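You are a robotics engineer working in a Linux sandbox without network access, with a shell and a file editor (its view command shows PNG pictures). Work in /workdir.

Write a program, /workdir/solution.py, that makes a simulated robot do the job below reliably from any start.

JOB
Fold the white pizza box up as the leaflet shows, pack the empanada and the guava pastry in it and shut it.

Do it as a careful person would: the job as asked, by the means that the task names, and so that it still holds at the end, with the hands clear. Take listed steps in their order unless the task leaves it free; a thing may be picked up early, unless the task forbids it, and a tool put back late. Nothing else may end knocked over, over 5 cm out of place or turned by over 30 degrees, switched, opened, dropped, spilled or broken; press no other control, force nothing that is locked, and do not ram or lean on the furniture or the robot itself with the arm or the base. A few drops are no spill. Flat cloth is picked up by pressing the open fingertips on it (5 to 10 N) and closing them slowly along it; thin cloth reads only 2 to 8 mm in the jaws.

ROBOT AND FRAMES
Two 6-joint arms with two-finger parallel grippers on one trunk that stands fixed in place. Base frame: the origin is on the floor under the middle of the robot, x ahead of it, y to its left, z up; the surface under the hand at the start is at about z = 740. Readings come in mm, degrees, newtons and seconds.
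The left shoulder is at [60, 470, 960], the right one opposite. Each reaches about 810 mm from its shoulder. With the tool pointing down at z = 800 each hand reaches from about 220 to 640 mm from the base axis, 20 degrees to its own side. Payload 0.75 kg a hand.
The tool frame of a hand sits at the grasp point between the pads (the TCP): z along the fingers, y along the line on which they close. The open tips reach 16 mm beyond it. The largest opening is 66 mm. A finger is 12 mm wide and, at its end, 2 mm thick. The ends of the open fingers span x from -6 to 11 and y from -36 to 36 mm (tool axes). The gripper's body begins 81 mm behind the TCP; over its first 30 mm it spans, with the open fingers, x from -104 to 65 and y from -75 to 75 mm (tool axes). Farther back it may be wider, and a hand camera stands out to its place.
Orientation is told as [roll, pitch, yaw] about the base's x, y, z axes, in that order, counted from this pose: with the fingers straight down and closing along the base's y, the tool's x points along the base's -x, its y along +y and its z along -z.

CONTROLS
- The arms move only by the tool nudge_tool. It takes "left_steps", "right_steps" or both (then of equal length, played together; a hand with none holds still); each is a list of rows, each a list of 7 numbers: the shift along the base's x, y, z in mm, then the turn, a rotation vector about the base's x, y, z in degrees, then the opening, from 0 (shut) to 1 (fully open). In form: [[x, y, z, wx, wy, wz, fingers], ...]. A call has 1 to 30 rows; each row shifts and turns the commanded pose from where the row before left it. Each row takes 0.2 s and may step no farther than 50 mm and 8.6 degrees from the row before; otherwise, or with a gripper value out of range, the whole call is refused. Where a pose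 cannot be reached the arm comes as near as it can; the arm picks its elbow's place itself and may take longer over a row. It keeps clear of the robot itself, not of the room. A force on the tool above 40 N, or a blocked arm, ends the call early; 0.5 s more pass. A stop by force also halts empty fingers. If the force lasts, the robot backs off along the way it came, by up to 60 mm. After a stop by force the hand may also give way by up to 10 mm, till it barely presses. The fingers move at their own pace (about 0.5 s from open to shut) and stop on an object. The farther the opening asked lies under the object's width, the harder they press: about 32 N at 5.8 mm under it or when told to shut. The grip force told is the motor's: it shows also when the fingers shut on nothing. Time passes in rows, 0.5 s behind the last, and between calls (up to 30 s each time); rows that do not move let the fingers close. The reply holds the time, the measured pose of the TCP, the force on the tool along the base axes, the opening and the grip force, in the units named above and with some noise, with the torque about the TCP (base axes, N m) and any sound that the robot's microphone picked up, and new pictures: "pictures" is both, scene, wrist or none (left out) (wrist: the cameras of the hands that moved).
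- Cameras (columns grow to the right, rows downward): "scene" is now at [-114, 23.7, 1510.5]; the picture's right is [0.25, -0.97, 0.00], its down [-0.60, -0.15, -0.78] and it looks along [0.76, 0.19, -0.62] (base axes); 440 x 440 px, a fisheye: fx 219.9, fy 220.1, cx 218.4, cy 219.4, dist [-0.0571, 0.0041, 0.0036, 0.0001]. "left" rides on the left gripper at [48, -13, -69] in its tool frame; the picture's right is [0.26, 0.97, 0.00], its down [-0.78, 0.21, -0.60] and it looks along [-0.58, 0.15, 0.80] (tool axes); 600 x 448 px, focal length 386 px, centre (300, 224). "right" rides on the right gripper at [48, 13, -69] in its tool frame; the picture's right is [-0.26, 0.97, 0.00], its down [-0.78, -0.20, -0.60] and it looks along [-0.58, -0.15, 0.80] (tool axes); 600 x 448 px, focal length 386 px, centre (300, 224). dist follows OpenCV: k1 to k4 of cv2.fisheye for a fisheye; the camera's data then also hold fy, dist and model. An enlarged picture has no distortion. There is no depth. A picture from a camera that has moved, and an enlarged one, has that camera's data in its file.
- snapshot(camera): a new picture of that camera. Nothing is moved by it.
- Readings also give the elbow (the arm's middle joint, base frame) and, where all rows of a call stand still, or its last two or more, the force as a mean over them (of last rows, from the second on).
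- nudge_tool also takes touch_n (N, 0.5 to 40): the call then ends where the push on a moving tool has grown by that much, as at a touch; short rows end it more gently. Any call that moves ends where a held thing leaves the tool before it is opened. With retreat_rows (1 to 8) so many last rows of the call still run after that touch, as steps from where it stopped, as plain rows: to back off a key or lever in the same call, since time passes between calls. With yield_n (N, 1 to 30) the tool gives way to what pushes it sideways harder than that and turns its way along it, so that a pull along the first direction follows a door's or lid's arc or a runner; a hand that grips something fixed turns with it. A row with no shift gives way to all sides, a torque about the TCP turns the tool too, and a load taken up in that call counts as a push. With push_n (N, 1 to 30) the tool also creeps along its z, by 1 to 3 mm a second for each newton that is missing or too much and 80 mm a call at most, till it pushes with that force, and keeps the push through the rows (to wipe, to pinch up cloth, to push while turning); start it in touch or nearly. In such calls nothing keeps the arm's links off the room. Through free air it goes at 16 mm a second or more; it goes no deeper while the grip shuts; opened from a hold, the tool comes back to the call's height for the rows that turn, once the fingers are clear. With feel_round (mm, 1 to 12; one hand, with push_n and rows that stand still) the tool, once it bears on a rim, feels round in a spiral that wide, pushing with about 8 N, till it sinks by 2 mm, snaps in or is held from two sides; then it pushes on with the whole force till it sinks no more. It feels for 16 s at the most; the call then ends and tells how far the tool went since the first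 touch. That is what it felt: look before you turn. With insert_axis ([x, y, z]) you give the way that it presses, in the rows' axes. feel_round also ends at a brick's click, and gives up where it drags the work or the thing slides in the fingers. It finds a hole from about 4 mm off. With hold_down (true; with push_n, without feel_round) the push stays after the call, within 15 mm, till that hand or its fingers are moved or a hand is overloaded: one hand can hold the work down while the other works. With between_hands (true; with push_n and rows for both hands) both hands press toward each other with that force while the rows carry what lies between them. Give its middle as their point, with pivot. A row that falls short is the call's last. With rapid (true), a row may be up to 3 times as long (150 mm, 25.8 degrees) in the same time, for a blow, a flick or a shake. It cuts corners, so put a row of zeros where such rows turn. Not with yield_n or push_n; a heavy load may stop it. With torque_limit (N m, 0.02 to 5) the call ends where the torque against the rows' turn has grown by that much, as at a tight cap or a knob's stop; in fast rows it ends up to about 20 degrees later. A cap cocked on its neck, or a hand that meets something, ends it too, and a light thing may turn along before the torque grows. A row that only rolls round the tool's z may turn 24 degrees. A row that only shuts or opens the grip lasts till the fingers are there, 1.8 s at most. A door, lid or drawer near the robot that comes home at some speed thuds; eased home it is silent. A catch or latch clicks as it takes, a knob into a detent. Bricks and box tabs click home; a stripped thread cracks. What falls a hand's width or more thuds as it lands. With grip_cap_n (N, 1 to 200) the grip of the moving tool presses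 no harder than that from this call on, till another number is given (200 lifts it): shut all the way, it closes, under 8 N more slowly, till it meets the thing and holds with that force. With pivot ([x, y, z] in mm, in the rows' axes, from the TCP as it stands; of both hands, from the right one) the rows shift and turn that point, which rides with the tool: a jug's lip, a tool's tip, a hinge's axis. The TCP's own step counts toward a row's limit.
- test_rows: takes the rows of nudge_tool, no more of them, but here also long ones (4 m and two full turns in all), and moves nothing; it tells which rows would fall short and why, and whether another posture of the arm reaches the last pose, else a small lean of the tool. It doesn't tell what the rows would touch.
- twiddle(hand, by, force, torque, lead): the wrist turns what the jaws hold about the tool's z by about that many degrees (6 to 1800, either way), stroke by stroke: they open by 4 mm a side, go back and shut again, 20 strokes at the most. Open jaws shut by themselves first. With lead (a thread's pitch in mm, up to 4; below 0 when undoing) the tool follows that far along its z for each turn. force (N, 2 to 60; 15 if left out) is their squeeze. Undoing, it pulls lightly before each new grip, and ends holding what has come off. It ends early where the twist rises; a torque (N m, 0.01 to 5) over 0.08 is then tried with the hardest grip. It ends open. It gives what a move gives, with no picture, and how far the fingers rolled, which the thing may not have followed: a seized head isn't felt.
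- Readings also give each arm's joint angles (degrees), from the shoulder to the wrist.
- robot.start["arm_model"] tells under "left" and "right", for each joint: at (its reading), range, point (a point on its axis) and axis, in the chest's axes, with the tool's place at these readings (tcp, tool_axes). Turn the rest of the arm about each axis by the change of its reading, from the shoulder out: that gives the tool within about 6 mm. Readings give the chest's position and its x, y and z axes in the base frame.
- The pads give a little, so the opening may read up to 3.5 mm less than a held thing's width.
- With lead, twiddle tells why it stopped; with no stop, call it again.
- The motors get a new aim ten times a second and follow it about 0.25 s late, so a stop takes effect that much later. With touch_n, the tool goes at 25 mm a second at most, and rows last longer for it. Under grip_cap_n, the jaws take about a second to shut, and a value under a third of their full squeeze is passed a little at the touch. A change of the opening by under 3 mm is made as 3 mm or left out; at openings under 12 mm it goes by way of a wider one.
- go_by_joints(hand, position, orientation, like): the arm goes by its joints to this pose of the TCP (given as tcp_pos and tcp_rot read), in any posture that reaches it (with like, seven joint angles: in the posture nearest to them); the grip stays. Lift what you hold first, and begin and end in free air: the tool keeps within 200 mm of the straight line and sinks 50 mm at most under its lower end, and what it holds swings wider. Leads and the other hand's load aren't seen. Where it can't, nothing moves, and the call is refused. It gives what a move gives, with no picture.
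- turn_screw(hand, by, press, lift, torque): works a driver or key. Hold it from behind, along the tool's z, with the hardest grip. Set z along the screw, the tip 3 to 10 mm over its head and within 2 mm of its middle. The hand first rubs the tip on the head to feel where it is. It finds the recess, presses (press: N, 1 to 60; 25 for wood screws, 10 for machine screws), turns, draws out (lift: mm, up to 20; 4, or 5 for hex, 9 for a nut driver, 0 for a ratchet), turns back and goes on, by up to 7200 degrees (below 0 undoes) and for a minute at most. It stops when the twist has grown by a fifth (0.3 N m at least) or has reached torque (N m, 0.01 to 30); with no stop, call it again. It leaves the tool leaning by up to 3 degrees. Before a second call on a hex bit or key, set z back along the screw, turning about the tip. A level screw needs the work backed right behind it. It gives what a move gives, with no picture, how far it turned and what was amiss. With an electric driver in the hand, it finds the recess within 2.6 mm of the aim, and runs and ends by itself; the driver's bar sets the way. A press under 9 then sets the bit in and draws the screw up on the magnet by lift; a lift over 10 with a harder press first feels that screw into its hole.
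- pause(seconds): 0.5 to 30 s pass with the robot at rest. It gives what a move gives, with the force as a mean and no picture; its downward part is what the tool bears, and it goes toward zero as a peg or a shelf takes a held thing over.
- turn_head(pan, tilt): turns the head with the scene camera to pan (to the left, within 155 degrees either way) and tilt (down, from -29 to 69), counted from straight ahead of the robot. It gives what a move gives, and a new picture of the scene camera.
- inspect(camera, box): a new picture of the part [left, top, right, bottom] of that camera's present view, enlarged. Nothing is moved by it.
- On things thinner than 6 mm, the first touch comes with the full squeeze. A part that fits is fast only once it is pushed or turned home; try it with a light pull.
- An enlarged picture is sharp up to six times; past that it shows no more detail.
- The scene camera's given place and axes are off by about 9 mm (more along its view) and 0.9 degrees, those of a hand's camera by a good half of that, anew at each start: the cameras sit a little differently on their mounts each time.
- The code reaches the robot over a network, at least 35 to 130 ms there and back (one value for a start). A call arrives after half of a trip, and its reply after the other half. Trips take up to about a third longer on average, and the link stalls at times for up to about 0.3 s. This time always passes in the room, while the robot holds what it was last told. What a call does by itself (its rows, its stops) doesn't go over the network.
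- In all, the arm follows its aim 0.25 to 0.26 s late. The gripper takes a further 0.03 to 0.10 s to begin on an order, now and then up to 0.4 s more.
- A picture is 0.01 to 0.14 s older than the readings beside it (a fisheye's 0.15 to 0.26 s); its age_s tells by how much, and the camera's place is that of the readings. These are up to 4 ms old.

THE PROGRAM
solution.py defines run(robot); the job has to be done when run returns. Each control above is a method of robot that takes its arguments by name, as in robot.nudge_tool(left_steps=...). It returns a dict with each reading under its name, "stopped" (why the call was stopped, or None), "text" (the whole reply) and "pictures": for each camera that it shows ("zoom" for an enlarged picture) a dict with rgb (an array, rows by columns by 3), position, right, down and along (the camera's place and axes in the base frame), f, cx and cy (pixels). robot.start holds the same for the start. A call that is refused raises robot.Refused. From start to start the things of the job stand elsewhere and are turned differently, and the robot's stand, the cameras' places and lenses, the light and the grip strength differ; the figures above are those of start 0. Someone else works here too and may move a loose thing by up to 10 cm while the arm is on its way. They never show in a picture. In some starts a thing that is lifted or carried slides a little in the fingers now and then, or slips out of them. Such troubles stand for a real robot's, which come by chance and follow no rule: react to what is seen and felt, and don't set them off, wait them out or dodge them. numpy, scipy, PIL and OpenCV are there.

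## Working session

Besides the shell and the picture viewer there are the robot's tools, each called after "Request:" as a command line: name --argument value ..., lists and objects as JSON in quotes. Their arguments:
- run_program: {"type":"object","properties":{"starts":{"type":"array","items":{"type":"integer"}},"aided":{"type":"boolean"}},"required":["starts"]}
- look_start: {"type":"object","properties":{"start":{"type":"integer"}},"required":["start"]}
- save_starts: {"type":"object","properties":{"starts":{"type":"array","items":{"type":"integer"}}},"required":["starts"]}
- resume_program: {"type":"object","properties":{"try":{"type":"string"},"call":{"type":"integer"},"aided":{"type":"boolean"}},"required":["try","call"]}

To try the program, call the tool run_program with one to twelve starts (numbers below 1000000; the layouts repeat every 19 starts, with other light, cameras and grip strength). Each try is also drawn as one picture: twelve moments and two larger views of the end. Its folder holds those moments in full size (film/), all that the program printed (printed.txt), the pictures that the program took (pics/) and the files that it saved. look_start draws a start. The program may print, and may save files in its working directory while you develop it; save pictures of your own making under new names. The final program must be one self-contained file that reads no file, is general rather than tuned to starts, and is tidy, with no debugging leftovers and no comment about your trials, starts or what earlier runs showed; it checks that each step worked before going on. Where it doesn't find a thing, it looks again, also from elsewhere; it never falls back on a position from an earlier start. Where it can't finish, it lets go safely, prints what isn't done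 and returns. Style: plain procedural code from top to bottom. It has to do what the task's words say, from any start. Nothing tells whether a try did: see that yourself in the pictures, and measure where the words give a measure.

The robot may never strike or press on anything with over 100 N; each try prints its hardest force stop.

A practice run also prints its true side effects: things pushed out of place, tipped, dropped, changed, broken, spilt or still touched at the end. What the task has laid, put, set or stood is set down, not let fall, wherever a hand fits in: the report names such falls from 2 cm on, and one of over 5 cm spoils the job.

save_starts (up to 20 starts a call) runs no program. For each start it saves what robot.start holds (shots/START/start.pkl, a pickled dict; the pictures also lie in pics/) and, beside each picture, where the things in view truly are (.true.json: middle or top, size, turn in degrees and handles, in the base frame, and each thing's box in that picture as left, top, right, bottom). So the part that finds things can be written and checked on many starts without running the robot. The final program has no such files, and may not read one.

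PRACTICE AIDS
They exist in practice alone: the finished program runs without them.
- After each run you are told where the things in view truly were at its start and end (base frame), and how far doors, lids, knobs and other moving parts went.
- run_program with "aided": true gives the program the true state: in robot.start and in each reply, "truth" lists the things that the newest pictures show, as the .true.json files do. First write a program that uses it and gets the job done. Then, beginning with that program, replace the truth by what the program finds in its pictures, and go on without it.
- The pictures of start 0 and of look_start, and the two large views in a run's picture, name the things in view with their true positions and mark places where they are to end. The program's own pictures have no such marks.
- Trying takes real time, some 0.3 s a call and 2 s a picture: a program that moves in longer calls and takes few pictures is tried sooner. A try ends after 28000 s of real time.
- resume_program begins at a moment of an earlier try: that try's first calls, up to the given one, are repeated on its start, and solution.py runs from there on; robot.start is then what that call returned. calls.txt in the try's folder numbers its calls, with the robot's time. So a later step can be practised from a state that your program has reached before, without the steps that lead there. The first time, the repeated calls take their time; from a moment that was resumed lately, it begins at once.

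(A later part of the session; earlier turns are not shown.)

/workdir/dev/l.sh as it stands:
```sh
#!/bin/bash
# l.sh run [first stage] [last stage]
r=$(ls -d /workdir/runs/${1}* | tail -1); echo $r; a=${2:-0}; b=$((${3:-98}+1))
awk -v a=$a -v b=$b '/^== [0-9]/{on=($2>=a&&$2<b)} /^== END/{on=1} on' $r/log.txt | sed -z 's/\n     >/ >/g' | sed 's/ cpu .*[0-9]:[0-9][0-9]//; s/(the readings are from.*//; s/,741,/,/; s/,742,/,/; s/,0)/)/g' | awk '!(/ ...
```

```bash
cd /workdir; for s in 9 4 7 14; do grep -h "HITCH\|RETRY\|FAILED\|== [78]" runs/070_start$s/log.txt | cut -c1-110; echo; done; dev/l.sh 070_start9 7 8 | grep -v "slide:8\|drag:1\|slide:6" | sed '/RETRY roll/,$d'; dev/l.sh 070_start7 8 8 | grep -v "slide:8\|drag:1\|slide:6" | sed '/RETRY roll/,$d'
```

```text
== 7 raise the front wall call 114 t 244.20 cpu 5.10 19:35:00
== 8 roll the front wall in call 130 t 282.80 cpu 5.27 19:36:21
HITCH roll the front wall in drag:9 stopped in row 5 (left hand): the force on the tool passed its limit at 40
RETRY roll the front wall in
FAILED roll the front wall in

== 7 raise the front wall call 110 t 232.40 cpu 4.89 19:34:52
RETRY raise the front wall
FAILED raise the front wall

RETRY fold the near side wall
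== 7 raise the front wall call 124 t 276.50 cpu 5.10 19:36:21
== 8 roll the front wall in call 140 t 315.90 cpu 5.30 19:37:53
HITCH roll the front wall in roll_front:11 stopped in row 4 (right hand): the held thing left the tool; the co
RETRY roll the front wall in
FAILED roll the front wall in

== 7 raise the front wall call 117 t 245.40 cpu 5.54 19:35:11
HITCH raise the front wall raise_front:7 stopped in row 12 (right hand): the force on the tool passed its limi
RETRY raise the front wall
HITCH raise the front wall raise_front:7 stopped in row 12 (right hand): the force on the tool passed its limi
FAILED raise the front wall

/workdir/runs/070_start9
== 7 raise the front wall call 114 t 244.20
115 raise_front:2 r -21,-517,156 e -0,1,2 F 7,3,-2 w0/26 > box=(347,142,0)
116 pin:4 l -1,43,2 e -1,1,-1 F -4,2,23 w0/26
118 scoop:3 r -1,-196,19 e -1,-1,-1 F 1,2,4 w66/0
119 scoop:4 r -1,-197,-2 e -1,-2,-2 F -1,-1,10 w66/0
120 scoop:5 l -0,47,2 e -1,0,-1 F -5,10,26 w0/25
120 scoop:5 r -4,-185,-2 e -4,-4,-2 F -12,-29,6 w66/0
121 scoop:7 r -3,-153,57 e -3,6,5 F -7,-19,2 w66/0 > FW=14 WT=28 IW=29
122 scoop:8 r 1,-192,-1 e 1,2,-2 F -0,1,2 w66/0 > FW=0 WT=9 IW=11
123 scoop:9 r -4,-181,-1 e -4,3,-1 F -6,-8,4 w66/0
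124 raise_front:5 l 0,47,2 e -1,0,-1 F -4,3,24 w0/25
124 raise_front:5 r -3,-135,51 e -3,2,2 F -1,-5,-4 w66/0 > FW=17 WT=43 IW=30 box=(348,140,1)
125 raise_front:6 r -4,-112,42 e -4,3,0 F 8,10,-4 w66/0 > FW=12 WT=89 IW=27
126 raise_front:7 r -1,-133,1 e -1,-2,-1 F -7,-11,5 w66/0 > FW=4 WT=46 IW=14
127 raise_front:8 r -0,-90,47 e -0,2,3 F -6,-11,4 w66/0 > LS=78 RS=78 LFE=89 RFE=90 FW=84 WT=44
128 raise_front:9 r 0,-150,101 e 0,0,1 F -1,0,-6 w66/0 > LFE=74 RFE=77 FW=40
129 raise_front:10 r -19,-544,155 e 1,2,1 F 8,3,-2 w66/0
== 8 roll the front wall in call 130 t 282.80
   text: stopped in row 5 (left hand): the force on the tool passed its limit at 40 N 
131 drag:9 l 9,74,4 e 0,0,0 F 3,-2,1 w0/0 > FW=38 box=(346,117,0)
HITCH roll the front wall in drag:9 stopped in row 5 (left hand): the force on the tool passed its limit at 40 N 
132 let_go:6 l 9,74,5 e 0,-0,1 F -4,0,7 w11/0 > box=(346,120,0)
133 let_go:7 l 4,101,55 e -2,5,-4 F 6,-6,-6 w12/0 > box=(345,122,0)
/workdir/runs/070_start7
== 8 roll the front wall in call 140 t 315.90
141 drag:9 l -1,41,2 e 1,-2,0 F -7,12,22 w0/21 > FW=36 box=(339,85,-6)
145 roll_front:8 r 0,-132,94 e 0,3,-1 F 0,-1,4 w66/0
146 roll_front:9 r -1,-75,66 e -1,-1,-5 F -5,-10,3 w66/0 > LS=77 LFE=82 RFE=83 FW=64 WT=10 IW=80 box=(338,84,-6)
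147 roll_front:10 r -2,-52,57 e -2,0,-3 F -6,-11,6 w49/2 > RS=78 LFE=99 RFE=93 FW=79 IW=86
   text: stopped in row 4 (right hand): the held thing left the tool; the commanded pose is now the measured one
148 roll_front:11 r -2,-45,47 e 0,0,0 F -2,-5,5 w42/22 > LS=85 RS=84 LFE=115 RFE=108 FW=92 WT=8 IW=94
HITCH roll the front wall in roll_front:11 stopped in row 4 (right hand): the held thing left the tool; the commanded pose is now the measured one
149 let_go:6 l -3,41,6 e 1,-2,3 F 1,-3,1 w12/0 > LFE=90 RFE=90 FW=90 WT=11 IW=90 box=(339,87,-6)
153 let_go:6 r -1,-45,49 e 0,0,0 F -4,-9,3 w56/0 > FW=88 IW=86 box=(339,90,-6)
154 let_go:7 r -2,-68,99 e -1,0,-4 F 6,11,-5 w56/0 > LFE=84 RFE=81 FW=50 WT=7 IW=56 box=(339,95,-6)
```

```bash
cd /workdir; dev/l.sh 070_start4 7 7 | sed '/RETRY/,$d';  dev/l.sh 070_start14 7 7 | sed '/RETRY/,$d'; dev/l.sh 070_start7 7 7 | sed '/RETRY/,$d' | tail -9
```

```text
/workdir/runs/070_start4
== 7 raise the front wall call 110 t 232.40
111 raise_front:2 r -3,-514,153 e -1,3,-1 F 8,4,-3 w0/21 > box=(342,145,-2)
112 pin:4 l -2,41,2 e -2,-1,-1 F -1,1,27 w0/20 > box=(342,143,-2)
114 scoop:3 r -2,-196,20 e -2,-1,0 F 1,2,3 w66/0
115 scoop:4 r -2,-198,-1 e -2,-3,-1 F -7,-10,10 w66/0
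116 scoop:5 l -2,46,2 e -2,-1,-1 F -5,9,26 w0/20
116 scoop:5 r -3,-185,-1 e -3,-4,-1 F -9,-28,6 w66/0
117 scoop:7 r -2,-154,59 e -2,5,6 F -8,-20,2 w66/0 > FW=15 WT=30 IW=23
118 scoop:8 r 1,-192,1 e 1,2,1 F 2,2,4 w66/0 > FW=-0 WT=10 IW=7
119 scoop:9 r -4,-182,1 e -4,2,0 F -5,-8,3 w66/0
120 raise_front:5 l -1,46,2 e -2,-1,-1 F -4,2,27 w0/20
120 raise_front:5 r -1,-137,52 e -1,1,2 F 4,3,-2 w66/1 > LS=85 FW=26 WT=33 IW=22
121 raise_front:6 r 0,-114,49 e 0,1,8 F 5,6,-2 w66/0 > LS=79 RS=80 LFE=81 RFE=81 FW=58 WT=18 IW=10
122 raise_front:7 r -3,-130,5 e -3,1,3 F -5,-8,6 w66/0 > LFE=74 RFE=78 FW=28 WT=14
123 raise_front:8 r -1,-92,48 e -1,1,4 F -6,-13,4 w66/0 > LS=77 RS=78 LFE=88 RFE=88 FW=84
124 raise_front:9 r -0,-150,102 e -0,0,2 F 0,1,-6 w66/0 > LFE=74 RFE=78 FW=40
125 raise_front:10 r 2,-546,156 e -0,-0,2 F 8,3,-2 w66/0
/workdir/runs/070_start14
== 7 raise the front wall call 117 t 245.40
118 raise_front:2 r -3,-528,156 e 1,2,2 F 8,4,-3 w0/22 > box=(339,155,-2)
119 pin:4 l -1,42,2 e -1,0,-1 F -0,4,25 w0/22
121 scoop:3 r 2,-196,19 e 2,-1,-1 F 2,2,3 w66/0
122 scoop:4 r 0,-197,-0 e 0,-2,-1 F -1,-4,16 w66/0
123 scoop:5 l 1,47,2 e -1,0,-1 F -2,9,24 w0/22
123 scoop:5 r 0,-185,-0 e 0,-4,-1 F -11,-33,8 w66/0
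124 scoop:7 r 2,-153,57 e 2,5,5 F -5,-20,2 w66/0 > FW=15 WT=17 IW=38
125 scoop:8 r 3,-190,1 e 3,4,0 F -5,-7,10 w66/0 > FW=0 WT=3 IW=16
126 scoop:9 r 0,-181,1 e 0,3,0 F -6,-11,6 w66/0
127 raise_front:5 l 1,47,2 e -1,0,-1 F 1,1,23 w0/22
127 raise_front:5 r -0,-134,48 e -0,3,-1 F 5,5,-3 w66/0 > FW=15 WT=19 IW=63
128 raise_front:6 r 0,-112,40 e 0,2,-1 F 7,11,-3 w66/0 > IW=106
   text: stopped in row 12 (right hand): the force on the tool passed its limit at 40 N 
129 raise_front:7 r 5,-139,0 e 0,0,0 F 2,0,1 w66/0 > FW=1 WT=7 IW=56 box=(341,158,-1)
HITCH raise the front wall raise_front:7 stopped in row 12 (right hand): the force on the tool passed its limit at 40 N 
130 let_go:6 l 2,47,5 e 0,-3,3 F -1,0,9 w11/0 > box=(342,160,-1)
131 let_go:7 l -1,71,55 e -0,-1,-1 F 7,-6,-6 w12/0 > box=(341,163,-1)
132 scoop:8 r 1,-190,-1 e 1,4,-1 F 0,2,5 w66/0 > FW=0 WT=3 IW=16
133 scoop:9 r -3,-182,-0 e -3,2,-1 F -6,-11,3 w66/0
134 raise_front:5 l -2,43,2 e -3,-1,-1 F -6,2,22 w0/21
134 raise_front:5 r -4,-136,48 e -4,1,-2 F 2,-0,-4 w66/0 > FW=17 WT=20 IW=57
135 raise_front:6 r -3,-112,39 e -3,3,-2 F 8,16,-3 w66/0 > FW=12 IW=106
136 raise_front:7 r -1,-132,-0 e -1,-1,-2 F -5,-13,5 w66/0 > FW=8 WT=6 IW=55
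137 raise_front:8 r -2,-92,43 e -2,0,-2 F -7,-14,3 w66/1 > LS=79 RS=80 LFE=88 RFE=88 FW=82
138 raise_front:9 r -1,-150,98 e -1,0,-2 F -1,-2,-6 w66/0 > LFE=74 RFE=80 FW=39
139 raise_front:10 r 41,-563,155 e 2,2,1 F 9,4,-2 w66/0
```

```bash
cd /workdir/src; wc -l *.py; cat a_base.py
```

```text
  168 a_base.py
   45 b_food.py
   25 b_model.py
  175 c_cam.py
   92 dry.py
  400 e_job.py
    2 ed.py
   23 t_food.py
   92 z_dev.py
 1022 total
"""Folds a pizza box from its flat blank, packs an empanada and a guava pastry in it and shuts it.

Lengths are in mm, angles in degrees, forces in N. Places on the box are (u, v, z): from the middle of its
floor, u runs away from the robot, v toward the lid and z up from the table.
"""
from collections import namedtuple
from types import SimpleNamespace
import cv2
import numpy as np
from scipy.ndimage import map_coordinates
from scipy.optimize import least_squares
from scipy.spatial.transform import Rotation
'# What the program has learnt so far: the arms, the cameras, the place of the box and its folds.'
S=SimpleNamespace()
class Hitch(Exception):
    """A move was stopped, or something is not as the step needs it."""
'## Geometry and the arms'
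TABLE=740.
CARD=2.9
SIDE={'left':-1.,'right':1.}
DOWN=np.diag([-1.,1,-1])
NONE=np.zeros(3)
JOINT_RANGE=np.array([[-174,-103,14,-174,-104,-174],[174,69.6,177,174,125.5,174]])
JOINT_STIFFNESS=np.array([170,210,450,75,190,17])*1e3
def turn(vector): return Rotation.from_rotvec(np.array(vector,float),degrees=True).as_matrix()
def turn_vector(matrix): return Rotation.from_matrix(matrix).as_rotvec(degrees=True)
def cos_sin(angle): return np.cos(np.radians(angle)),np.sin(np.radians(angle))
def rx(angle):
    c,s=cos_sin(angle); return np.array([[1,0,0],[0,c,-s],[0,s,c]])
def ry(angle):
    c,s=cos_sin(angle); return np.array([[c,0,s],[0,1,0],[-s,0,c]])
def rz(angle):
    c,s=cos_sin(angle); return np.array([[c,-s,0],[s,c,0],[0,0,1]])
def bearing(x,y): return np.degrees(np.arctan2(y,x))
def shoulder(hand): return np.array([60,-470*SIDE[hand],960])
def chain(hand,q):
    """The points and axes of the six joints at the angles q, and the tool's place and axes."""
    s=SIDE[hand]; root=shoulder(hand)
    waist=rz(s*q[0]); upper=waist@ry(q[1]); elbow=root+upper@[60,0,300]
    fore=upper@ry(q[2]); wrist=elbow+300*fore[:,2]
    rolled=fore@rz(s*q[3]); tool=rolled@ry(q[4])@rz(s*q[5])
    axes=[s*waist[:,2],waist[:,1],waist[:,1],s*fore[:,2],rolled[:,1],s*tool[:,2]]
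    return [root,root,elbow,wrist,wrist,wrist],axes,wrist+200*tool[:,2],tool
def forward(hand,q): return chain(hand,q)[2:]
def jacobian(hand,q):
    points,axes,p,_=chain(hand,q)
    return np.vstack([np.cross(axes,p-np.array(points)).T,np.transpose(axes)])
def inverse(hand,p,R):
    """The joint angles for a pose of the tool, elbow up."""
    s=SIDE[hand]; wrist=p-200*R[:,2]-shoulder(hand)
    span=min(np.linalg.norm(wrist),605.9); upper=np.hypot(60,300); crook=bearing(300,60)
    q1=bearing(*wrist[:2])
    q2=bearing(wrist[2],np.hypot(*wrist[:2]))-np.degrees(np.arccos((upper**2+span**2-300**2)/(2*upper*span)))-crook
    q3=180+crook-np.degrees(np.arccos((upper**2+300**2-span**2)/(600*upper)))
    M=(rz(q1)@ry(q2+q3)).T@R
    return np.array([s*q1,q2,q3,s*bearing(M[0,2],M[1,2]),np.degrees(np.arccos(np.clip(M[2,2],-1,1))),s*bearing(-M[2,0],M[2,1])])
def reach(hand,p,R):
    """How far the wrist is from the shoulder; the arm is stretched out at 606."""
    return np.linalg.norm(p-200*R[:,2]-shoulder(hand))
def trail(hand,q,heading):
    """By how much each joint stays behind its command, from weight and from friction against its heading."""
    lever=jacobian(hand,q)[2]
    sag=lever*[0,.00165,.0012,.002,.002,0]-[0,.5,0,0,0,0]
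    return sag+(abs(lever)*[0,.0011,0,0,0,0]+[.18,.63,.42,.25,.3,.22])*heading
'## Moving'
'# A pose of the TCP, the opening, the force to press with, and the point of the tool that goes straight there.'
Goal=namedtuple('Goal','p R grip push point')
def read_pose(reply,hand):
    angles=Rotation.from_euler('xyz',reply[hand+'_tcp_rot'],degrees=True)
    return np.array(reply[hand+'_tcp_pos'],float),angles.as_matrix()@DOWN
def call(name,**arguments):
    """Uses a control of the robot and notes its readings."""
    try: reply=getattr(S.robot,name)(**arguments)
    except S.robot.Refused as refusal: raise Hitch(f'{name} was refused: {refusal}')
    if 'left_tcp_pos' in reply:
        S.reply=reply
        for hand,arm in S.arm.items(): arm.q=inverse(hand,*read_pose(reply,hand))
    return reply
def wait(seconds): call('pause',seconds=seconds)
def true_pose(hand): return forward(hand,S.arm[hand].q+S.arm[hand].offset)
def free(p,R,grip=1.): return Goal(np.array(p,float),R,grip,NONE,NONE)
def stay(hand):
    """Makes the pose that the arm has now its goal."""
    arm=S.arm[hand]; p,R=true_pose(hand)
    arm.command=forward(hand,arm.q+trail(hand,arm.q,0)); arm.goal=arm.goal._replace(p=p,R=R,push=NONE)
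def begin(robot):
    S.robot,S.reply,S.arm=robot,robot.start,{}
    S.head=np.zeros(6); S.fold=dict.fromkeys(PANELS,0.); S.packed={}; S.found_x=0
    for hand in SIDE:
        pose=read_pose(robot.start,hand)
        S.arm[hand]=SimpleNamespace(q=inverse(hand,*pose),offset=np.zeros(6),mount=np.zeros(6),heading=np.zeros(6),command=pose,goal=free(*pose))
def jump(hand,p,R):
    """Goes by the joints through free air; after it the commanded pose is known exactly."""
    arm=S.arm[hand]; q=inverse(hand,np.array(p,float),R)-arm.offset; command=forward(hand,q)
    angles=Rotation.from_matrix(command[1]@DOWN).as_euler('xyz',degrees=True)
    call('go_by_joints',hand=hand,position=command[0].tolist(),orientation=angles.tolist(),like=np.insert(q,2,0).tolist())
    arm.command,arm.goal=command,free(p,R,arm.goal.grip)
def in_steps(ways,step,swing,least):
    """Cuts the hands' ways into equally many goals, at most `step` mm and `swing` degrees apart."""
    fine={hand:[S.arm[hand].goal] for hand in ways}
    for i in range(max(map(len,ways.values()))):
        legs={hand:(fine[hand][-1],way[min(i,len(way)-1)]) for hand,way in ways.items()}
        lengths=[max(np.linalg.norm(b.p-a.p+(b.R-a.R)@b.point)/step,np.linalg.norm(turn_vector(b.R@a.R.T))/swing) for a,b in legs.values()]
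        count=max(least,int(np.ceil(max(lengths)-1e-6)))
        for hand,(a,b) in legs.items():
            for f in np.arange(1,count+1)/count:
                R=turn(f*turn_vector(b.R@a.R.T))@a.R
                p=(a.p+a.R@b.point)*(1-f)+(b.p+b.R@b.point)*f-R@b.point
                fine[hand].append(b._replace(p=p,R=R,push=a.push*(1-f)+b.push*f))
    return {hand:goals[1:] for hand,goals in fine.items()}
def rows_for(hand,goals):
    """The rows that take a soft arm through the goals: they lead it by its offsets, its trail and its load."""
    arm=S.arm[hand]; rows=[]
    def strained(goal): return inverse(hand,goal.p+.2*goal.push,goal.R)
    before=strained(arm.goal) if arm.goal.push.any() else arm.q+arm.offset
    for goal in goals:
        q=inverse(hand,goal.p,goal.R); pressing=goal.push.any()
        load=np.degrees(jacobian(hand,q).T@np.r_[goal.push,np.cross(goal.R@goal.point,goal.push)]/JOINT_STIFFNESS)
        if pressing and np.linalg.norm(goal.p-arm.goal.p)<.01: arm.heading=np.clip(load/.3,-1,1)
        else: arm.heading=np.clip(arm.heading*(1 if pressing else .6)+(strained(goal)-before)/.12,-1,1)
        before,arm.goal=strained(goal),goal
        p,R=forward(hand,np.clip(q+load-arm.offset+trail(hand,before,arm.heading),*JOINT_RANGE))
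        shift,twist=p-arm.command[0],turn_vector(R@arm.command[1].T)
        share=1/max(1,np.linalg.norm(shift)/49.5,np.linalg.norm(twist)/8.5)
        rows.append([*(shift*share).tolist(),*(twist*share).tolist(),float(goal.grip)])
        arm.command=(arm.command[0]+shift*share,turn(twist*share)@arm.command[1])
    return rows
def go(left=None,right=None,step=25,swing=6,least=1,rest=0,**options):
    """Moves one hand or both to a goal, or through a list of goals, and then rests for some rows."""
    ways={hand:way if isinstance(way,list) else [way] for hand,way in(('left',left),('right',right)) if way}
    rows={hand:rows_for(hand,goals) for hand,goals in in_steps(ways,step,swing,least).items()}
    for steps in rows.values(): steps+=[[0,0,0,0,0,0,steps[-1][6]]]*rest
    for i in range(0,max(map(len,rows.values())),30):
        reply=call('nudge_tool',**{hand+'_steps':steps[i:i+30] for hand,steps in rows.items()},**options)
        if reply['stopped'] or 'now the measured' in reply['text'] or 'out of reach' in reply['text']:
            for hand in rows: stay(hand)
            raise Hitch(reply['stopped'] or 'a pose was out of reach')
    return reply
def hurry(**ways):
    """A move through free air."""
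    return go(step=40,swing=7.8,**ways)
'## Goals on the box'
def set_box(place):
    """Notes where the box is: x, y and yaw."""
    S.box=np.array(place,float); S.axes=rz(S.box[2])
def placed(place,points): return np.asarray(points,float)@rz(place[2]).T+[place[0],place[1],TABLE]
def on_box(*point): return placed(S.box,point)
def upright(lean,toward,roll):
    """Tool axes: turned by `roll` about the vertical, then the fingers leant toward a bearing."""
    return turn(rz(toward)@[0,-lean,0])@rz(roll)@DOWN
def aim(lean,toward,roll=0): return S.axes@upright(lean,toward,roll)
def tilted(u,v): return aim(np.hypot(u,v),bearing(u,v))
def at(point,R,grip=0,finger=0,push=NONE,depth=0):
    """The goal that has a fingertip (-1 or 1; 0 is between them), or what lies `depth` behind it, at a point."""
    tip=np.array([3.4,finger*33*grip,16.-depth])
    return Goal(on_box(*point)-R@tip,R,grip,S.axes@push,tip)
def tip(hand):
    """Where on the box the fingertip of the last goal has got to."""
    p,R=true_pose(hand); return S.axes.T@(p+R@S.arm[hand].goal.point-on_box(0,0,0))
def raised(hand,height):
    """The hand's goal, lifted until both fingertips are at least so high over the table."""
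    goal=S.arm[hand].goal; low=min((goal.p+goal.R@[3.4,k*33*goal.grip,16])[2] for k in(-1,1))
    return goal._replace(p=goal.p+[0,0,max(0,TABLE+height-low)],push=NONE)
def aside(hand,height=75):
    """The way up to a height and out of the head camera's view."""
    up=raised(hand,height); wrist=np.array([340,440,TABLE+max(390,height+216)] if hand=='left' else [330,-370,1110])
    R=up.R if hand=='left' else DOWN
    return [up,up._replace(p=wrist+200*R[:,2],R=R)]
```

```bash
cd /workdir/src; cat b_model.py c_cam.py z_dev.py
```

```text
'## The blank and how it folds'
def mirrored(half): return half+[(-u,v) for u,v in half[::-1]]
OUTLINE=mirrored([(61,334.5),(72.5,296),(77.5,295.5),(77.5,288),(116.5,273),(116.5,183),(110,170),(101,156.5),(91,146),(85,141.5),(77.5,140),(77.5,134),(81,134),(81,84),(84.5,84),(84.5,138),(117,138),(127.3,118),(127.3,83.5),(129,83.5),(129,-83),(127.3,-83),(127,-123),(116.5,-142),(84.5,-142),(84.5,-83),(82,-83),(82,-134.5),(78.5,-134.5),(75.5,-186),(61.5,-186),(60,-189),(29,-189),(27.5,-186)])
SLOTS=[[(26.5,-77),(26.5,-81.5),(63,-81.5),(63,-77)],[(-63,-77),(-63,-81.5),(-26.5,-81.5),(-26.5,-77)]]
'# For each panel: what it hangs on, a point of that crease, the way from the crease to its edge, and its corners.'
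PANELS={'floor':(None,None,None,mirrored([(81.5,86.3),(81.5,-86.3)])),
 'front':('floor',(0,-86.3),(0,-1),mirrored([(82,-86.3),(82,-134.5)])),
 'ridge':('front',(0,-134.5),(0,-1),mirrored([(78.5,-134.5),(78.5,-141)])),
 'inner':('ridge',(0,-141),(0,-1),mirrored([(78.5,-141),(75.5,-186)])),
 'back':('floor',(0,86.3),(0,1),mirrored([(81,86.3),(81,134)])),
 'lid':('back',(0,134),(0,1),mirrored([(77.5,134),(77.5,296)])),
 'flap':('lid',(0,296),(0,1),mirrored([(72.5,296),(61,334.5)]))}
NEAR,FAR=-1,1
for side in(NEAR,FAR):
    for part,parent,crease,out,corners in(('wall','floor',(81.5,0),(1,0),[(81.5,83.5),(129,83.5),(129,-83.5),(81.5,-83.5)]),
      ('back ear',('wall',side),(0,83.5),(0,1),[(84.5,83.5),(84.5,138),(117,138),(127.3,118),(127.3,83.5)]),
      ('front ear',('wall',side),(0,-83.5),(0,-1),[(84.5,-83.5),(84.5,-142),(116.5,-142),(127,-123),(127.3,-83.5)]),
      ('wing','lid',(77.5,0),(1,0),[(77.5,140),(85,141.5),(91,146),(101,156.5),(110,170),(116.5,183),(116.5,273),(77.5,288)])):
        PANELS[part,side]=(parent,*(np.multiply(points,[side,1]) for points in(crease,out,corners)))
def panel_pose(name,folds):
    """The turn and the shift that take a panel from the flat blank to where the folds put it."""
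    parent,crease,out,_=PANELS[name]
    if parent is None: return np.eye(3),NONE
    A,shift=panel_pose(parent,folds); pivot=np.array([*crease,CARD/2]); R=turn(np.array([out[1],-out[0],0])*folds[name])
    return A@R,A@(pivot-R@pivot)+shift
'## Cameras'
def project(camera,points):
    """The pixels at which a camera sees points."""
    ray=np.asarray(points,float)-camera['position']; x,y,z=(ray@camera[axis] for axis in('right','down','along'))
    if camera.get('model')=='fisheye':
        radius=np.hypot(x,y)+1e-9; angle=np.arctan2(radius,z)
        scale=angle*np.polyval([*camera['dist'][::-1],1],angle**2)/radius
        return np.stack([camera['cx']+camera['f']*scale*x,camera['cy']+camera['fy']*scale*y],-1)
    z=np.maximum(z,1.)
    return np.stack([camera['cx']+camera['f']*x/z,camera['cy']+camera['f']*y/z],-1)
def shifted(camera,shift,R):
    """The camera after a shift and a turn about its own place."""
    return dict(camera,position=camera['position']+shift,**{axis:R@camera[axis] for axis in('right','down','along')})
def corrected(camera,error): return shifted(camera,error[:3],turn(error[3:]))
def carried(camera,old,new):
    """The camera after the frame that it rides on went from one pose to another."""
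    R=new[1]@old[1].T
    return shifted(camera,new[0]+R@(camera['position']-old[0])-camera['position'],R)
def prepared(camera):
    """Adds the picture's blue part, in which white card stands out, and a mask of the black robot."""
    blue=cv2.GaussianBlur(camera['rgb'][...,2].astype(np.float32),(0,0),.8); value=camera['rgb'].max(2)
    dark=cv2.morphologyEx((value<.36*np.percentile(value,92)).astype(np.uint8),cv2.MORPH_OPEN,np.ones((11,11)))
    return dict(camera,white=blue*200/np.percentile(blue,92),dark=cv2.dilate(dark,np.ones((7,7))))
def turn_head(pan,tilt): S.scene=dict(call('turn_head',pan=pan,tilt=tilt)['pictures']['scene'],rgb=None)
def head_picture(points):
    """An enlarged picture of the head camera that takes in these points."""
    pixels=project(corrected(S.scene,S.head),points); middle=(pixels.min(0)+pixels.max(0))/2
    half=np.maximum(np.ptp(pixels,axis=0)/2,36)
    frame=np.clip(np.r_[middle-half,middle+half],0,439).astype(int).tolist()
    return prepared(call('inspect',camera='scene',box=frame)['pictures']['zoom'])
def hand_picture(hand,reply):
    """A hand camera's picture, with the camera given in the tool's frame, and the joint angles."""
    pose=read_pose(reply,hand)
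    return prepared(dict(carried(reply['pictures'][hand],pose,(NONE,np.eye(3))),hand=hand,q=inverse(hand,*pose)))
def true_camera(picture,offset=None,mount=None):
    """Where the camera truly was; without an offset and a mount, by the calibration."""
    if 'hand' not in picture: return corrected(picture,S.head if mount is None else mount)
    hand=picture['hand']
    if mount is None: offset,mount=S.arm[hand].offset,S.arm[hand].mount
    return carried(corrected(picture,mount),(NONE,np.eye(3)),forward(hand,picture['q']+offset))
def around(place,u,v):
    """The corners of a patch of the table round a place, from u[0] to u[1] and from v[0] to v[1]."""
    return placed(place,[(a,b,0) for a in u for b in v])
'## Finding the flat blank'
def rim(corners):
    """Points along the edges of a polygon, with the normals that point to the card."""
    points,normals=[],[]
    for a,b in zip(np.array(corners),np.roll(corners,-1,0)):
        length=np.linalg.norm(b-a)
        for s in np.arange(2.5,length-2,4) if length>8 else []:
            points.append([*(a+(b-a)*s/length),CARD]); normals.append([(b-a)[1]/length,(a-b)[0]/length,0])
    return np.array(points),np.array(normals)
RIM,RIM_NORMALS=map(np.vstack,zip(*map(rim,[OUTLINE]+SLOTS)))
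SLITS=(abs(abs(RIM[:,0])-83)<3)&(abs(RIM[:,1])<139)|(abs(RIM[:,0])<65)&(abs(RIM[:,1]+79)<5)
def match_blank(camera,centre,span,yaws):
    """The place within `span` of the centre at which the blank's outline lies best on a picture."""
    cell=3.; count=int((span+350)/cell); margin=int(350/cell)
    xs,ys=(c+np.arange(-count,count+1)*cell for c in centre[:2])
    grid=np.stack(np.broadcast_arrays(xs[:,None],ys,TABLE+CARD),-1); pixels=project(camera,grid).astype(np.float32)
    white,dark=(cv2.remap(camera[k],pixels,None,cv2.INTER_LINEAR) for k in('white','dark'))
    seen=(pixels>2).all(-1)&(pixels<np.array(camera['white'].shape[::-1])-3).all(-1)&((grid-camera['position'])@camera['along']>20)
    seen=cv2.erode((seen&(dark==0)).astype(np.uint8),np.ones((5,5)))
    slope=np.stack(np.gradient(cv2.GaussianBlur(white,(0,0),1.)),-1)*seen[...,None]; size=np.linalg.norm(slope,axis=-1,keepdims=True)
    slope=cv2.GaussianBlur((slope*size/(size**2+25)).astype(np.float32),(0,0),1.5)
    matches=[]
    for yaw in yaws:
        pattern=np.zeros((2*margin+1,2*margin+1,2),np.float32); cells=np.round((RIM[~SLITS]@rz(yaw).T)[:,:2]/cell).astype(int)+margin
        np.add.at(pattern,tuple(cells.T),(RIM_NORMALS[~SLITS]@rz(yaw).T)[:,:2])
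        score=cv2.matchTemplate(slope,pattern,cv2.TM_CCORR); i,j=np.unravel_index(score.argmax(),score.shape)
        matches.append((score[i,j],xs[i+margin],ys[j+margin],yaw))
    return np.array(max(matches)[1:])
def find_edges(camera,points,normals,tangents,width,least=10):
    """For points on edges that are brighter toward their normals: the nearest such edges in the picture."""
    pixels=project(camera,points); along=project(camera,points+tangents)-pixels
    across=np.c_[along[:,1],-along[:,0]]/(np.linalg.norm(along,axis=1)[:,None]+1e-9)
    across*=np.where(((project(camera,points+normals)-pixels)*across).sum(1)<0,-1,1)[:,None]
    steps=np.arange(-width-1,width+1.1,.5); lines=(pixels[:,None]+across[:,None]*steps[:,None]).transpose(2,0,1)[::-1]
    value=map_coordinates(camera['white'],lines,order=1,cval=np.nan)
    hidden=np.isnan(value)|(map_coordinates(camera['dark'],lines,order=0,cval=1)>0)
    rise=np.where(hidden[:,4:]|hidden[:,:-4],0,value[:,4:]-value[:,:-4]); steps=steps[2:-2]
    best=np.clip((rise*np.exp(-.5*(steps/width)**2)).argmax(1),1,len(steps)-2)
    before,peak,after=(rise[np.arange(len(rise)),best+k] for k in(-1,0,1))
    shift=steps[best]+np.clip(.25*(before-after)/np.minimum(before-2*peak+after,-1e-6),-.5,.5)
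    seen=~hidden[:,len(steps)//2+2]&((points-camera['position'])@camera['along']>30)
    return pixels+across*shift[:,None],across,seen&(peak>least),seen
def misfit(camera,points,pixels,across): return ((project(camera,points)-pixels)*across).sum(1)
def trace_blank(camera,wide):
    """Lays the outline on a picture; gives the edge points that agree with it, and their share of those in view."""
    points=placed(S.box,RIM); normals=RIM_NORMALS@S.axes.T; error=np.zeros(6)
    if wide:
        found=match_blank(camera,S.box,75,S.box[2]+np.arange(-12,12.1,2))
        camera=carried(camera,(placed(found,NONE),rz(found[2])),(on_box(0,0,0),S.axes))
    for width in(24,16,10,6,4,3):
        pixels,across,ok,seen=find_edges(corrected(camera,error),points,normals,np.cross(normals,[0,0,1]),width); ok&=~SLITS|(width<7)
        error=least_squares(lambda e:np.r_[misfit(corrected(camera,e),points[ok],pixels[ok],across[ok]),e[:3]/20,e[3:]/4],error,loss='cauchy',f_scale=max(.7,width/6),max_nfev=15).x
    ok&=abs(misfit(corrected(camera,error),points,pixels,across))<1.5
    return (RIM[ok],pixels[ok],across[ok]),ok.sum()/max(seen.sum(),150)
def find_blank():
    """Looks over the table for the flat blank, from several head positions if need be."""
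    for pan,tilt in(HEAD,(-10,48),(35,48)):
        turn_head(pan,tilt)
        picture=head_picture(around((380,70,0),(-260,330),(-370,480)))
        set_box(match_blank(true_camera(picture),(380,90),260,np.arange(-75,76,3)))
        picture['edges'],share=trace_blank(true_camera(picture),False)
        if share>.6: return picture
    raise Hitch('the blank is not to be seen')
'## Calibration: the arms and the cameras are set right by looking at the flat blank'
HEAD=(10,55)
def finger_edges():
    """Points on the outlines of the open fingertips, in the tool's frame, with their normals and tangents."""
    rows=[]
    for s in(-1,1):
        a,b=np.array([-1.53,33*s,16]),np.array([8.29,33*s,16])
        for start,along,normal in((a,b-a,[0,0,1]),(a,np.array([-10.5,2.8*s,-30]),[-1,0,0]),(b+[0,2*s,0],np.array([4.5,9.4*s,-22]),[.3,s,.5])):
            rows+=[(start+f*along,normal,along/np.linalg.norm(along)) for f in np.linspace(.15,.9,12)]
    return np.array(rows,float).transpose(1,0,2)
FINGERS=finger_edges()
def fit_mount(pictures):
    """How a hand's camera sits on its mount, from the open fingers, which stand still in all its pictures."""
    grey=cv2.GaussianBlur(np.mean([p['rgb'].mean(2) for p in pictures],0).astype(np.float32),(0,0),.8)
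    camera=dict(pictures[0],white=np.sqrt(grey/np.percentile(grey,90))*200,dark=0*grey); points=FINGERS[0]; fits=[]
    for depth in(0,-8,8):
        mount=np.array([0,0,depth,0,0,0.])
        for width in(60,45,30,18,10,5,3):
            pixels,across,ok,_=find_edges(corrected(camera,mount),*FINGERS,width,8)
            mount=least_squares(lambda m:np.r_[misfit(corrected(camera,m),points[ok],pixels[ok],across[ok]),m[:3]/8,m[3:]/.6*(1+width/4)],mount,loss='soft_l1',f_scale=max(.5,width/10)).x
        fits.append(((ok&(abs(misfit(corrected(camera,mount),points,pixels,across))<1)).mean(),mount))
        if fits[-1][0]>.9: break
    return max(fits,key=lambda fit:fit[0])
def adjust(pictures,mounts):
    """Finds the joint offsets, the camera errors and the blank's place that explain all traced outlines at once."""
    tips=FINGERS[0][[0,11,36,47]]; usual=np.array([40,22,95,5,62,-20.])
    def unpack(x): return x[:3],x[3:9],dict(zip(SIDE,x[9:].reshape(2,2,6)))
    def tips_seen(camera,mount): return (tips-camera['position']-mount[:3])@turn(mount[3:])
    def residuals(x):
        box,head,arms=unpack(x); out=[head[:3]/7,head[3:]/.7]
        for picture in pictures:
            camera=true_camera(picture,*arms[picture['hand']]) if 'hand' in picture else true_camera(picture,mount=head)
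            points,pixels,across=picture['edges']; out.append(.3*misfit(camera,placed(box,points),pixels,across))
        for hand,(offset,mount) in arms.items():
            camera,by_fingers=mounts[hand]
            out+=[offset/[2,1.5,2,4,3,4],mount[3:]/.35,jacobian(hand,usual)[:3]@np.radians(offset)/4,(tips_seen(camera,mount)-tips_seen(camera,by_fingers)).ravel()/.25]
        return np.concatenate(out)
    fit=least_squares(residuals,np.concatenate([S.box,S.head]+[np.r_[arm.offset,arm.mount] for arm in S.arm.values()]),max_nfev=12)
    box,S.head,arms=unpack(fit.x); set_box(box)
    for hand,arm in S.arm.items():
        read=inverse(hand,*arm.goal[:2])-arm.offset
        arm.offset,arm.mount=arms[hand]; arm.goal=free(*forward(hand,read+arm.offset))
    return np.sqrt(np.mean(fit.fun**2))/.3
def view_pose(hand,point,R,distance):
    """The goal from which a hand's camera looks at a point, drawn in to where the arm reaches."""
    s=SIDE[hand]; p=point-R@(np.array([-.58,-.15*s,.8])*distance+[48,13*s,-69])
    while reach(hand,p,R)>555: p=p+5*rz(bearing(*(shoulder(hand)-p)[:2]))[:,0]
    return free(p,R)
def calibrate():
    """Shows the blank to each hand's camera from three sides and fits the robot's errors to that."""
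    hurry(**{hand:aside(hand) for hand in SIDE})
    traced=[find_blank()]; taken={hand:[] for hand in SIDE}; mounts={}
    for lean,toward,roll,distance,v in((5,90,75,330,70),(12,150,35,270,60),(15,20,110,280,90)):
        reply=hurry(pictures='wrist',rest=1,**{hand:view_pose(hand,on_box(0,50-s*v,0),upright(lean,toward*s,roll*s),distance) for hand,s in SIDE.items()})
        for hand,arm in S.arm.items():
            picture=hand_picture(hand,reply); taken[hand].append(picture)
            agreed,arm.mount=fit_mount(taken[hand]); mounts[hand]=picture,arm.mount
            for wide in(False,True) if any(p.get('hand')==hand for p in traced) else (True,False):
                picture['edges'],share=trace_blank(true_camera(picture),wide)
                if share>.7:
                    traced.append(picture); break
            note(hand,agreed,share,len(picture['edges'][0]))
        error=adjust(traced,mounts)
    note('rms',error,S.box,S.head,*[(a.offset,a.mount) for a in S.arm.values()])
    before=S.box
    hurry(**{hand:aside(hand) for hand in SIDE}); find_blank()
    moved=np.linalg.norm(S.box-before); note('moved',moved)
    if moved<6: set_box(before)
    return moved<6 and error<1.3 and all(sum(p.get('hand')==hand for p in traced)>=2 for hand in SIDE)
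import pickle,sys,glob,time,traceback
np.set_printoptions(precision=1,suppress=True,linewidth=220,legacy='1.25')
DRY=None
def note(*a):
    with open('log.txt','a') as f: f.write(' '.join('%.2f'%x if isinstance(x,(float,np.floating)) else str(x) for x in a).replace('array','')+'\n')
print=lambda *a:note('PRINT',*a)
SHORT={('wall',-1):('LS','left side'),('wall',1):('RS','right side'),('back ear',-1):('LBE','left back ear'),('back ear',1):('RBE','right back ear'),('front ear',-1):('LFE','left front ear'),('front ear',1):('RFE','right front ear'),'back':('BW','back wall'),'front':('FW','front wall'),'ridge':('WT','wall top'),'inner':('IW','inner wall'),'lid':('LID','lid'),'flap':('FLAP','lid flap'),('wing',-1):('LW','left lid wing'),('wing',1):('RW','right lid wing')}
def things(r): return {x['name']:x for x in r.get('truth') or []}
def angles(r):
    T=things(r); b=T.get('white pizza box'); new={k:T['white pizza box '+n]['now'] for k,(_,n) in SHORT.items() if 'white pizza box '+n in T}
    out=[f"{SHORT[k][0]}={v:.0f}" for k,v in new.items() if abs(v-S.shown.get(k,0))>1.5]
    S.shown.update({k:v for k,v in new.items() if abs(v-S.shown.get(k,0))>1.5}); S.true.update(new)
    for k,n in(('box','white pizza box'),('emp','empanada'),('pas','guava pastry')):
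        if n in T:
            v=(*map(int,T[n]['centre']),int(T[n]['yaw']),T[n]['tilt']); S.true[k]=v
            if abs(np.subtract(v,S.shown.get(k,(0,)*5))).max()>1: out.append(f'{k}={v}'.replace(' ','')); S.shown[k]=v
    if out: note('     >',*out)
def true_place(T):
    P,Q=([[0,0]],[T['white pizza box']['centre'][:2]]) if 'white pizza box' in T else ([],[])
    for n,p in(('left side',(-81.5,0)),('right side',(81.5,0)),('front wall',(0,-86.3)),('back wall',(0,86.3))):
        if 'white pizza box '+n in T: P.append(p); Q.append(T['white pizza box '+n]['pivot'][:2])
    if len(P)<2: return None
    P,Q=np.array(P,float)@[1,1j],np.array(Q,float)@[1,1j]
    a=np.angle(((Q-Q.mean())*np.conj(P-P.mean())).sum()); c=Q.mean()-P.mean()*np.exp(1j*a)
    return np.array([c.real,c.imag,np.degrees(a)])
def save():
    pickle.dump({k:(v if k!='arm' else {h:dict(vars(a),goal=tuple(a.goal)) for h,a in v.items()}) for k,v in vars(S).items() if k not in('robot','reply','raw')},open(f'st_{S.n}.pkl','wb'))
def restore(robot,run,n):
    S.robot=robot; S.reply=robot.start
    for k,v in pickle.load(open(glob.glob(f'/workdir/runs/{run}*/st_{n}.pkl')[0],'rb')).items():
        setattr(S,k,{h:SimpleNamespace(**dict(a,goal=Goal(*a['goal']))) for h,a in v.items()} if k=='arm' else v)
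_call,_go,_calibrate,_head_picture,_hand_picture=call,go,calibrate,head_picture,hand_picture
def call(name,**kw):
    S.n+=1; r=S.raw=_call(name,**kw)
    extra=[l for l in r.get('text','').split('\n') if l and not l.startswith(('stops so','left_','right_','t:','chest','head','left joints','right joints'))]
    if extra and name in('nudge_tool','go_by_joints','pause'): note('   text:',*[e[:230] for e in extra])
    if name!='nudge_tool': angles(r)
    return r
def caller():
    f=sys._getframe(2)
    while f.f_code.co_name in('hurry','go','step_back','head_picture'): f=f.f_back
    return f'{f.f_code.co_name[:12]}:{f.f_lineno-f.f_code.co_firstlineno}'
def go(left=None,right=None,**kw):
    tag=caller(); S.tag=tag
    try: return _go(left,right,**kw)
    finally:
        for h,w in(('left',left),('right',right)):
            if w and hasattr(S,'box') and not DRY:
                g=S.arm[h].goal; t=tip(h); f=lambda x,k=0:','.join('%.*f'%(k,y) for y in x)
                if t[2]<260: note(S.n,tag,h[0],f(t),'e',f(t-S.axes.T@(g.p+g.R@g.point-on_box(0,0,0))),'F',f(S.axes.T@np.array(S.reply[h+'_wrist_force'])),'w%.0f/%.0f'%(S.reply[h+'_grip_width'],S.reply[h+'_finger_force']))
        if not DRY: angles(S.raw)
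def keep(kind,picture,**more):
    if not DRY: pickle.dump(dict({k:v for k,v in picture.items() if k not in('white','dark','rgb')},png=cv2.imencode('.png',picture['rgb'])[1],head=S.head,things=things(S.raw),bias=S.bias,box=getattr(S,'box',None),fold=dict(S.fold),true=dict(S.true),**more),open(f'{kind}_{S.n:03d}.pkl','wb'))
def head_picture(points):
    p=_head_picture(points); S.last=None; keep('zoom',p,tag=caller(),expected=getattr(S,'expected',None)); return p
def hand_picture(hand,reply):
    p=_hand_picture(hand,reply); keep(hand,p,offset=S.arm[hand].offset,mount=S.arm[hand].mount); return p
def calibrate():
    ok=_calibrate(); t=true_place(things(S.raw))
    if t is not None: S.bias=S.box-t; note('bias',S.bias)
    return ok
_look=globals().get('look')
def look(expected={}):
    S.expected=expected
    if DRY: S.fold.update(expected); return
    if S.bias is None and S.stage==0: find_blank(); return
    if _look and not USE_TRUTH: _look(expected)
    else:
        S.fold.update(expected)
        head_picture(around(S.box,(-150,190),(-215,370)))
        t=true_place(things(S.raw))
        if t is not None: set_box(t+S.bias)
        S.fold.update({k:v for k,v in S.true.items() if k in S.fold})
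    t=true_place(things(S.raw))
    if t is not None and not USE_TRUTH: note('   look',caller(),'err',S.box-S.bias-t,*[f'{SHORT[k][0]}={S.fold[k]:.0f}({S.true[k]:.0f})' for k in SHORT if k in S.true and abs(S.fold[k]-S.true[k])>4 and 'white pizza box '+SHORT[k][1] in things(S.raw)])
def dev_run(robot,first=0,last=99,resume=None,tries=2):
    try:
        if resume: restore(robot,*resume)
        else: S.n=0; S.true={}; S.shown={}; S.bias=None; begin(robot)
        for S.stage,(what,step,*arguments) in list(enumerate(STEPS))[first:last+1]:
            save(); note('==',S.stage,what,'call',S.n,'t',S.reply.get('t'),'cpu',time.process_time(),time.strftime('%T'))
            for S.attempt in range(tries):
                try:
                    if S.attempt: note('RETRY',what)
                    if S.attempt and step is not get_ready: look()
                    if step(*arguments): break
                except Hitch as hitch: note('HITCH',what,S.tag,hitch); let_go()
            else: note('FAILED',what); return
        save(); note('== END call',S.n,'t',S.reply.get('t'),time.strftime('%T'))
    except Exception as e:
        note('CRASH',repr(e),[(f.name,f.lineno) for f in traceback.extract_tb(e.__traceback__)])
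        if DRY: raise
```

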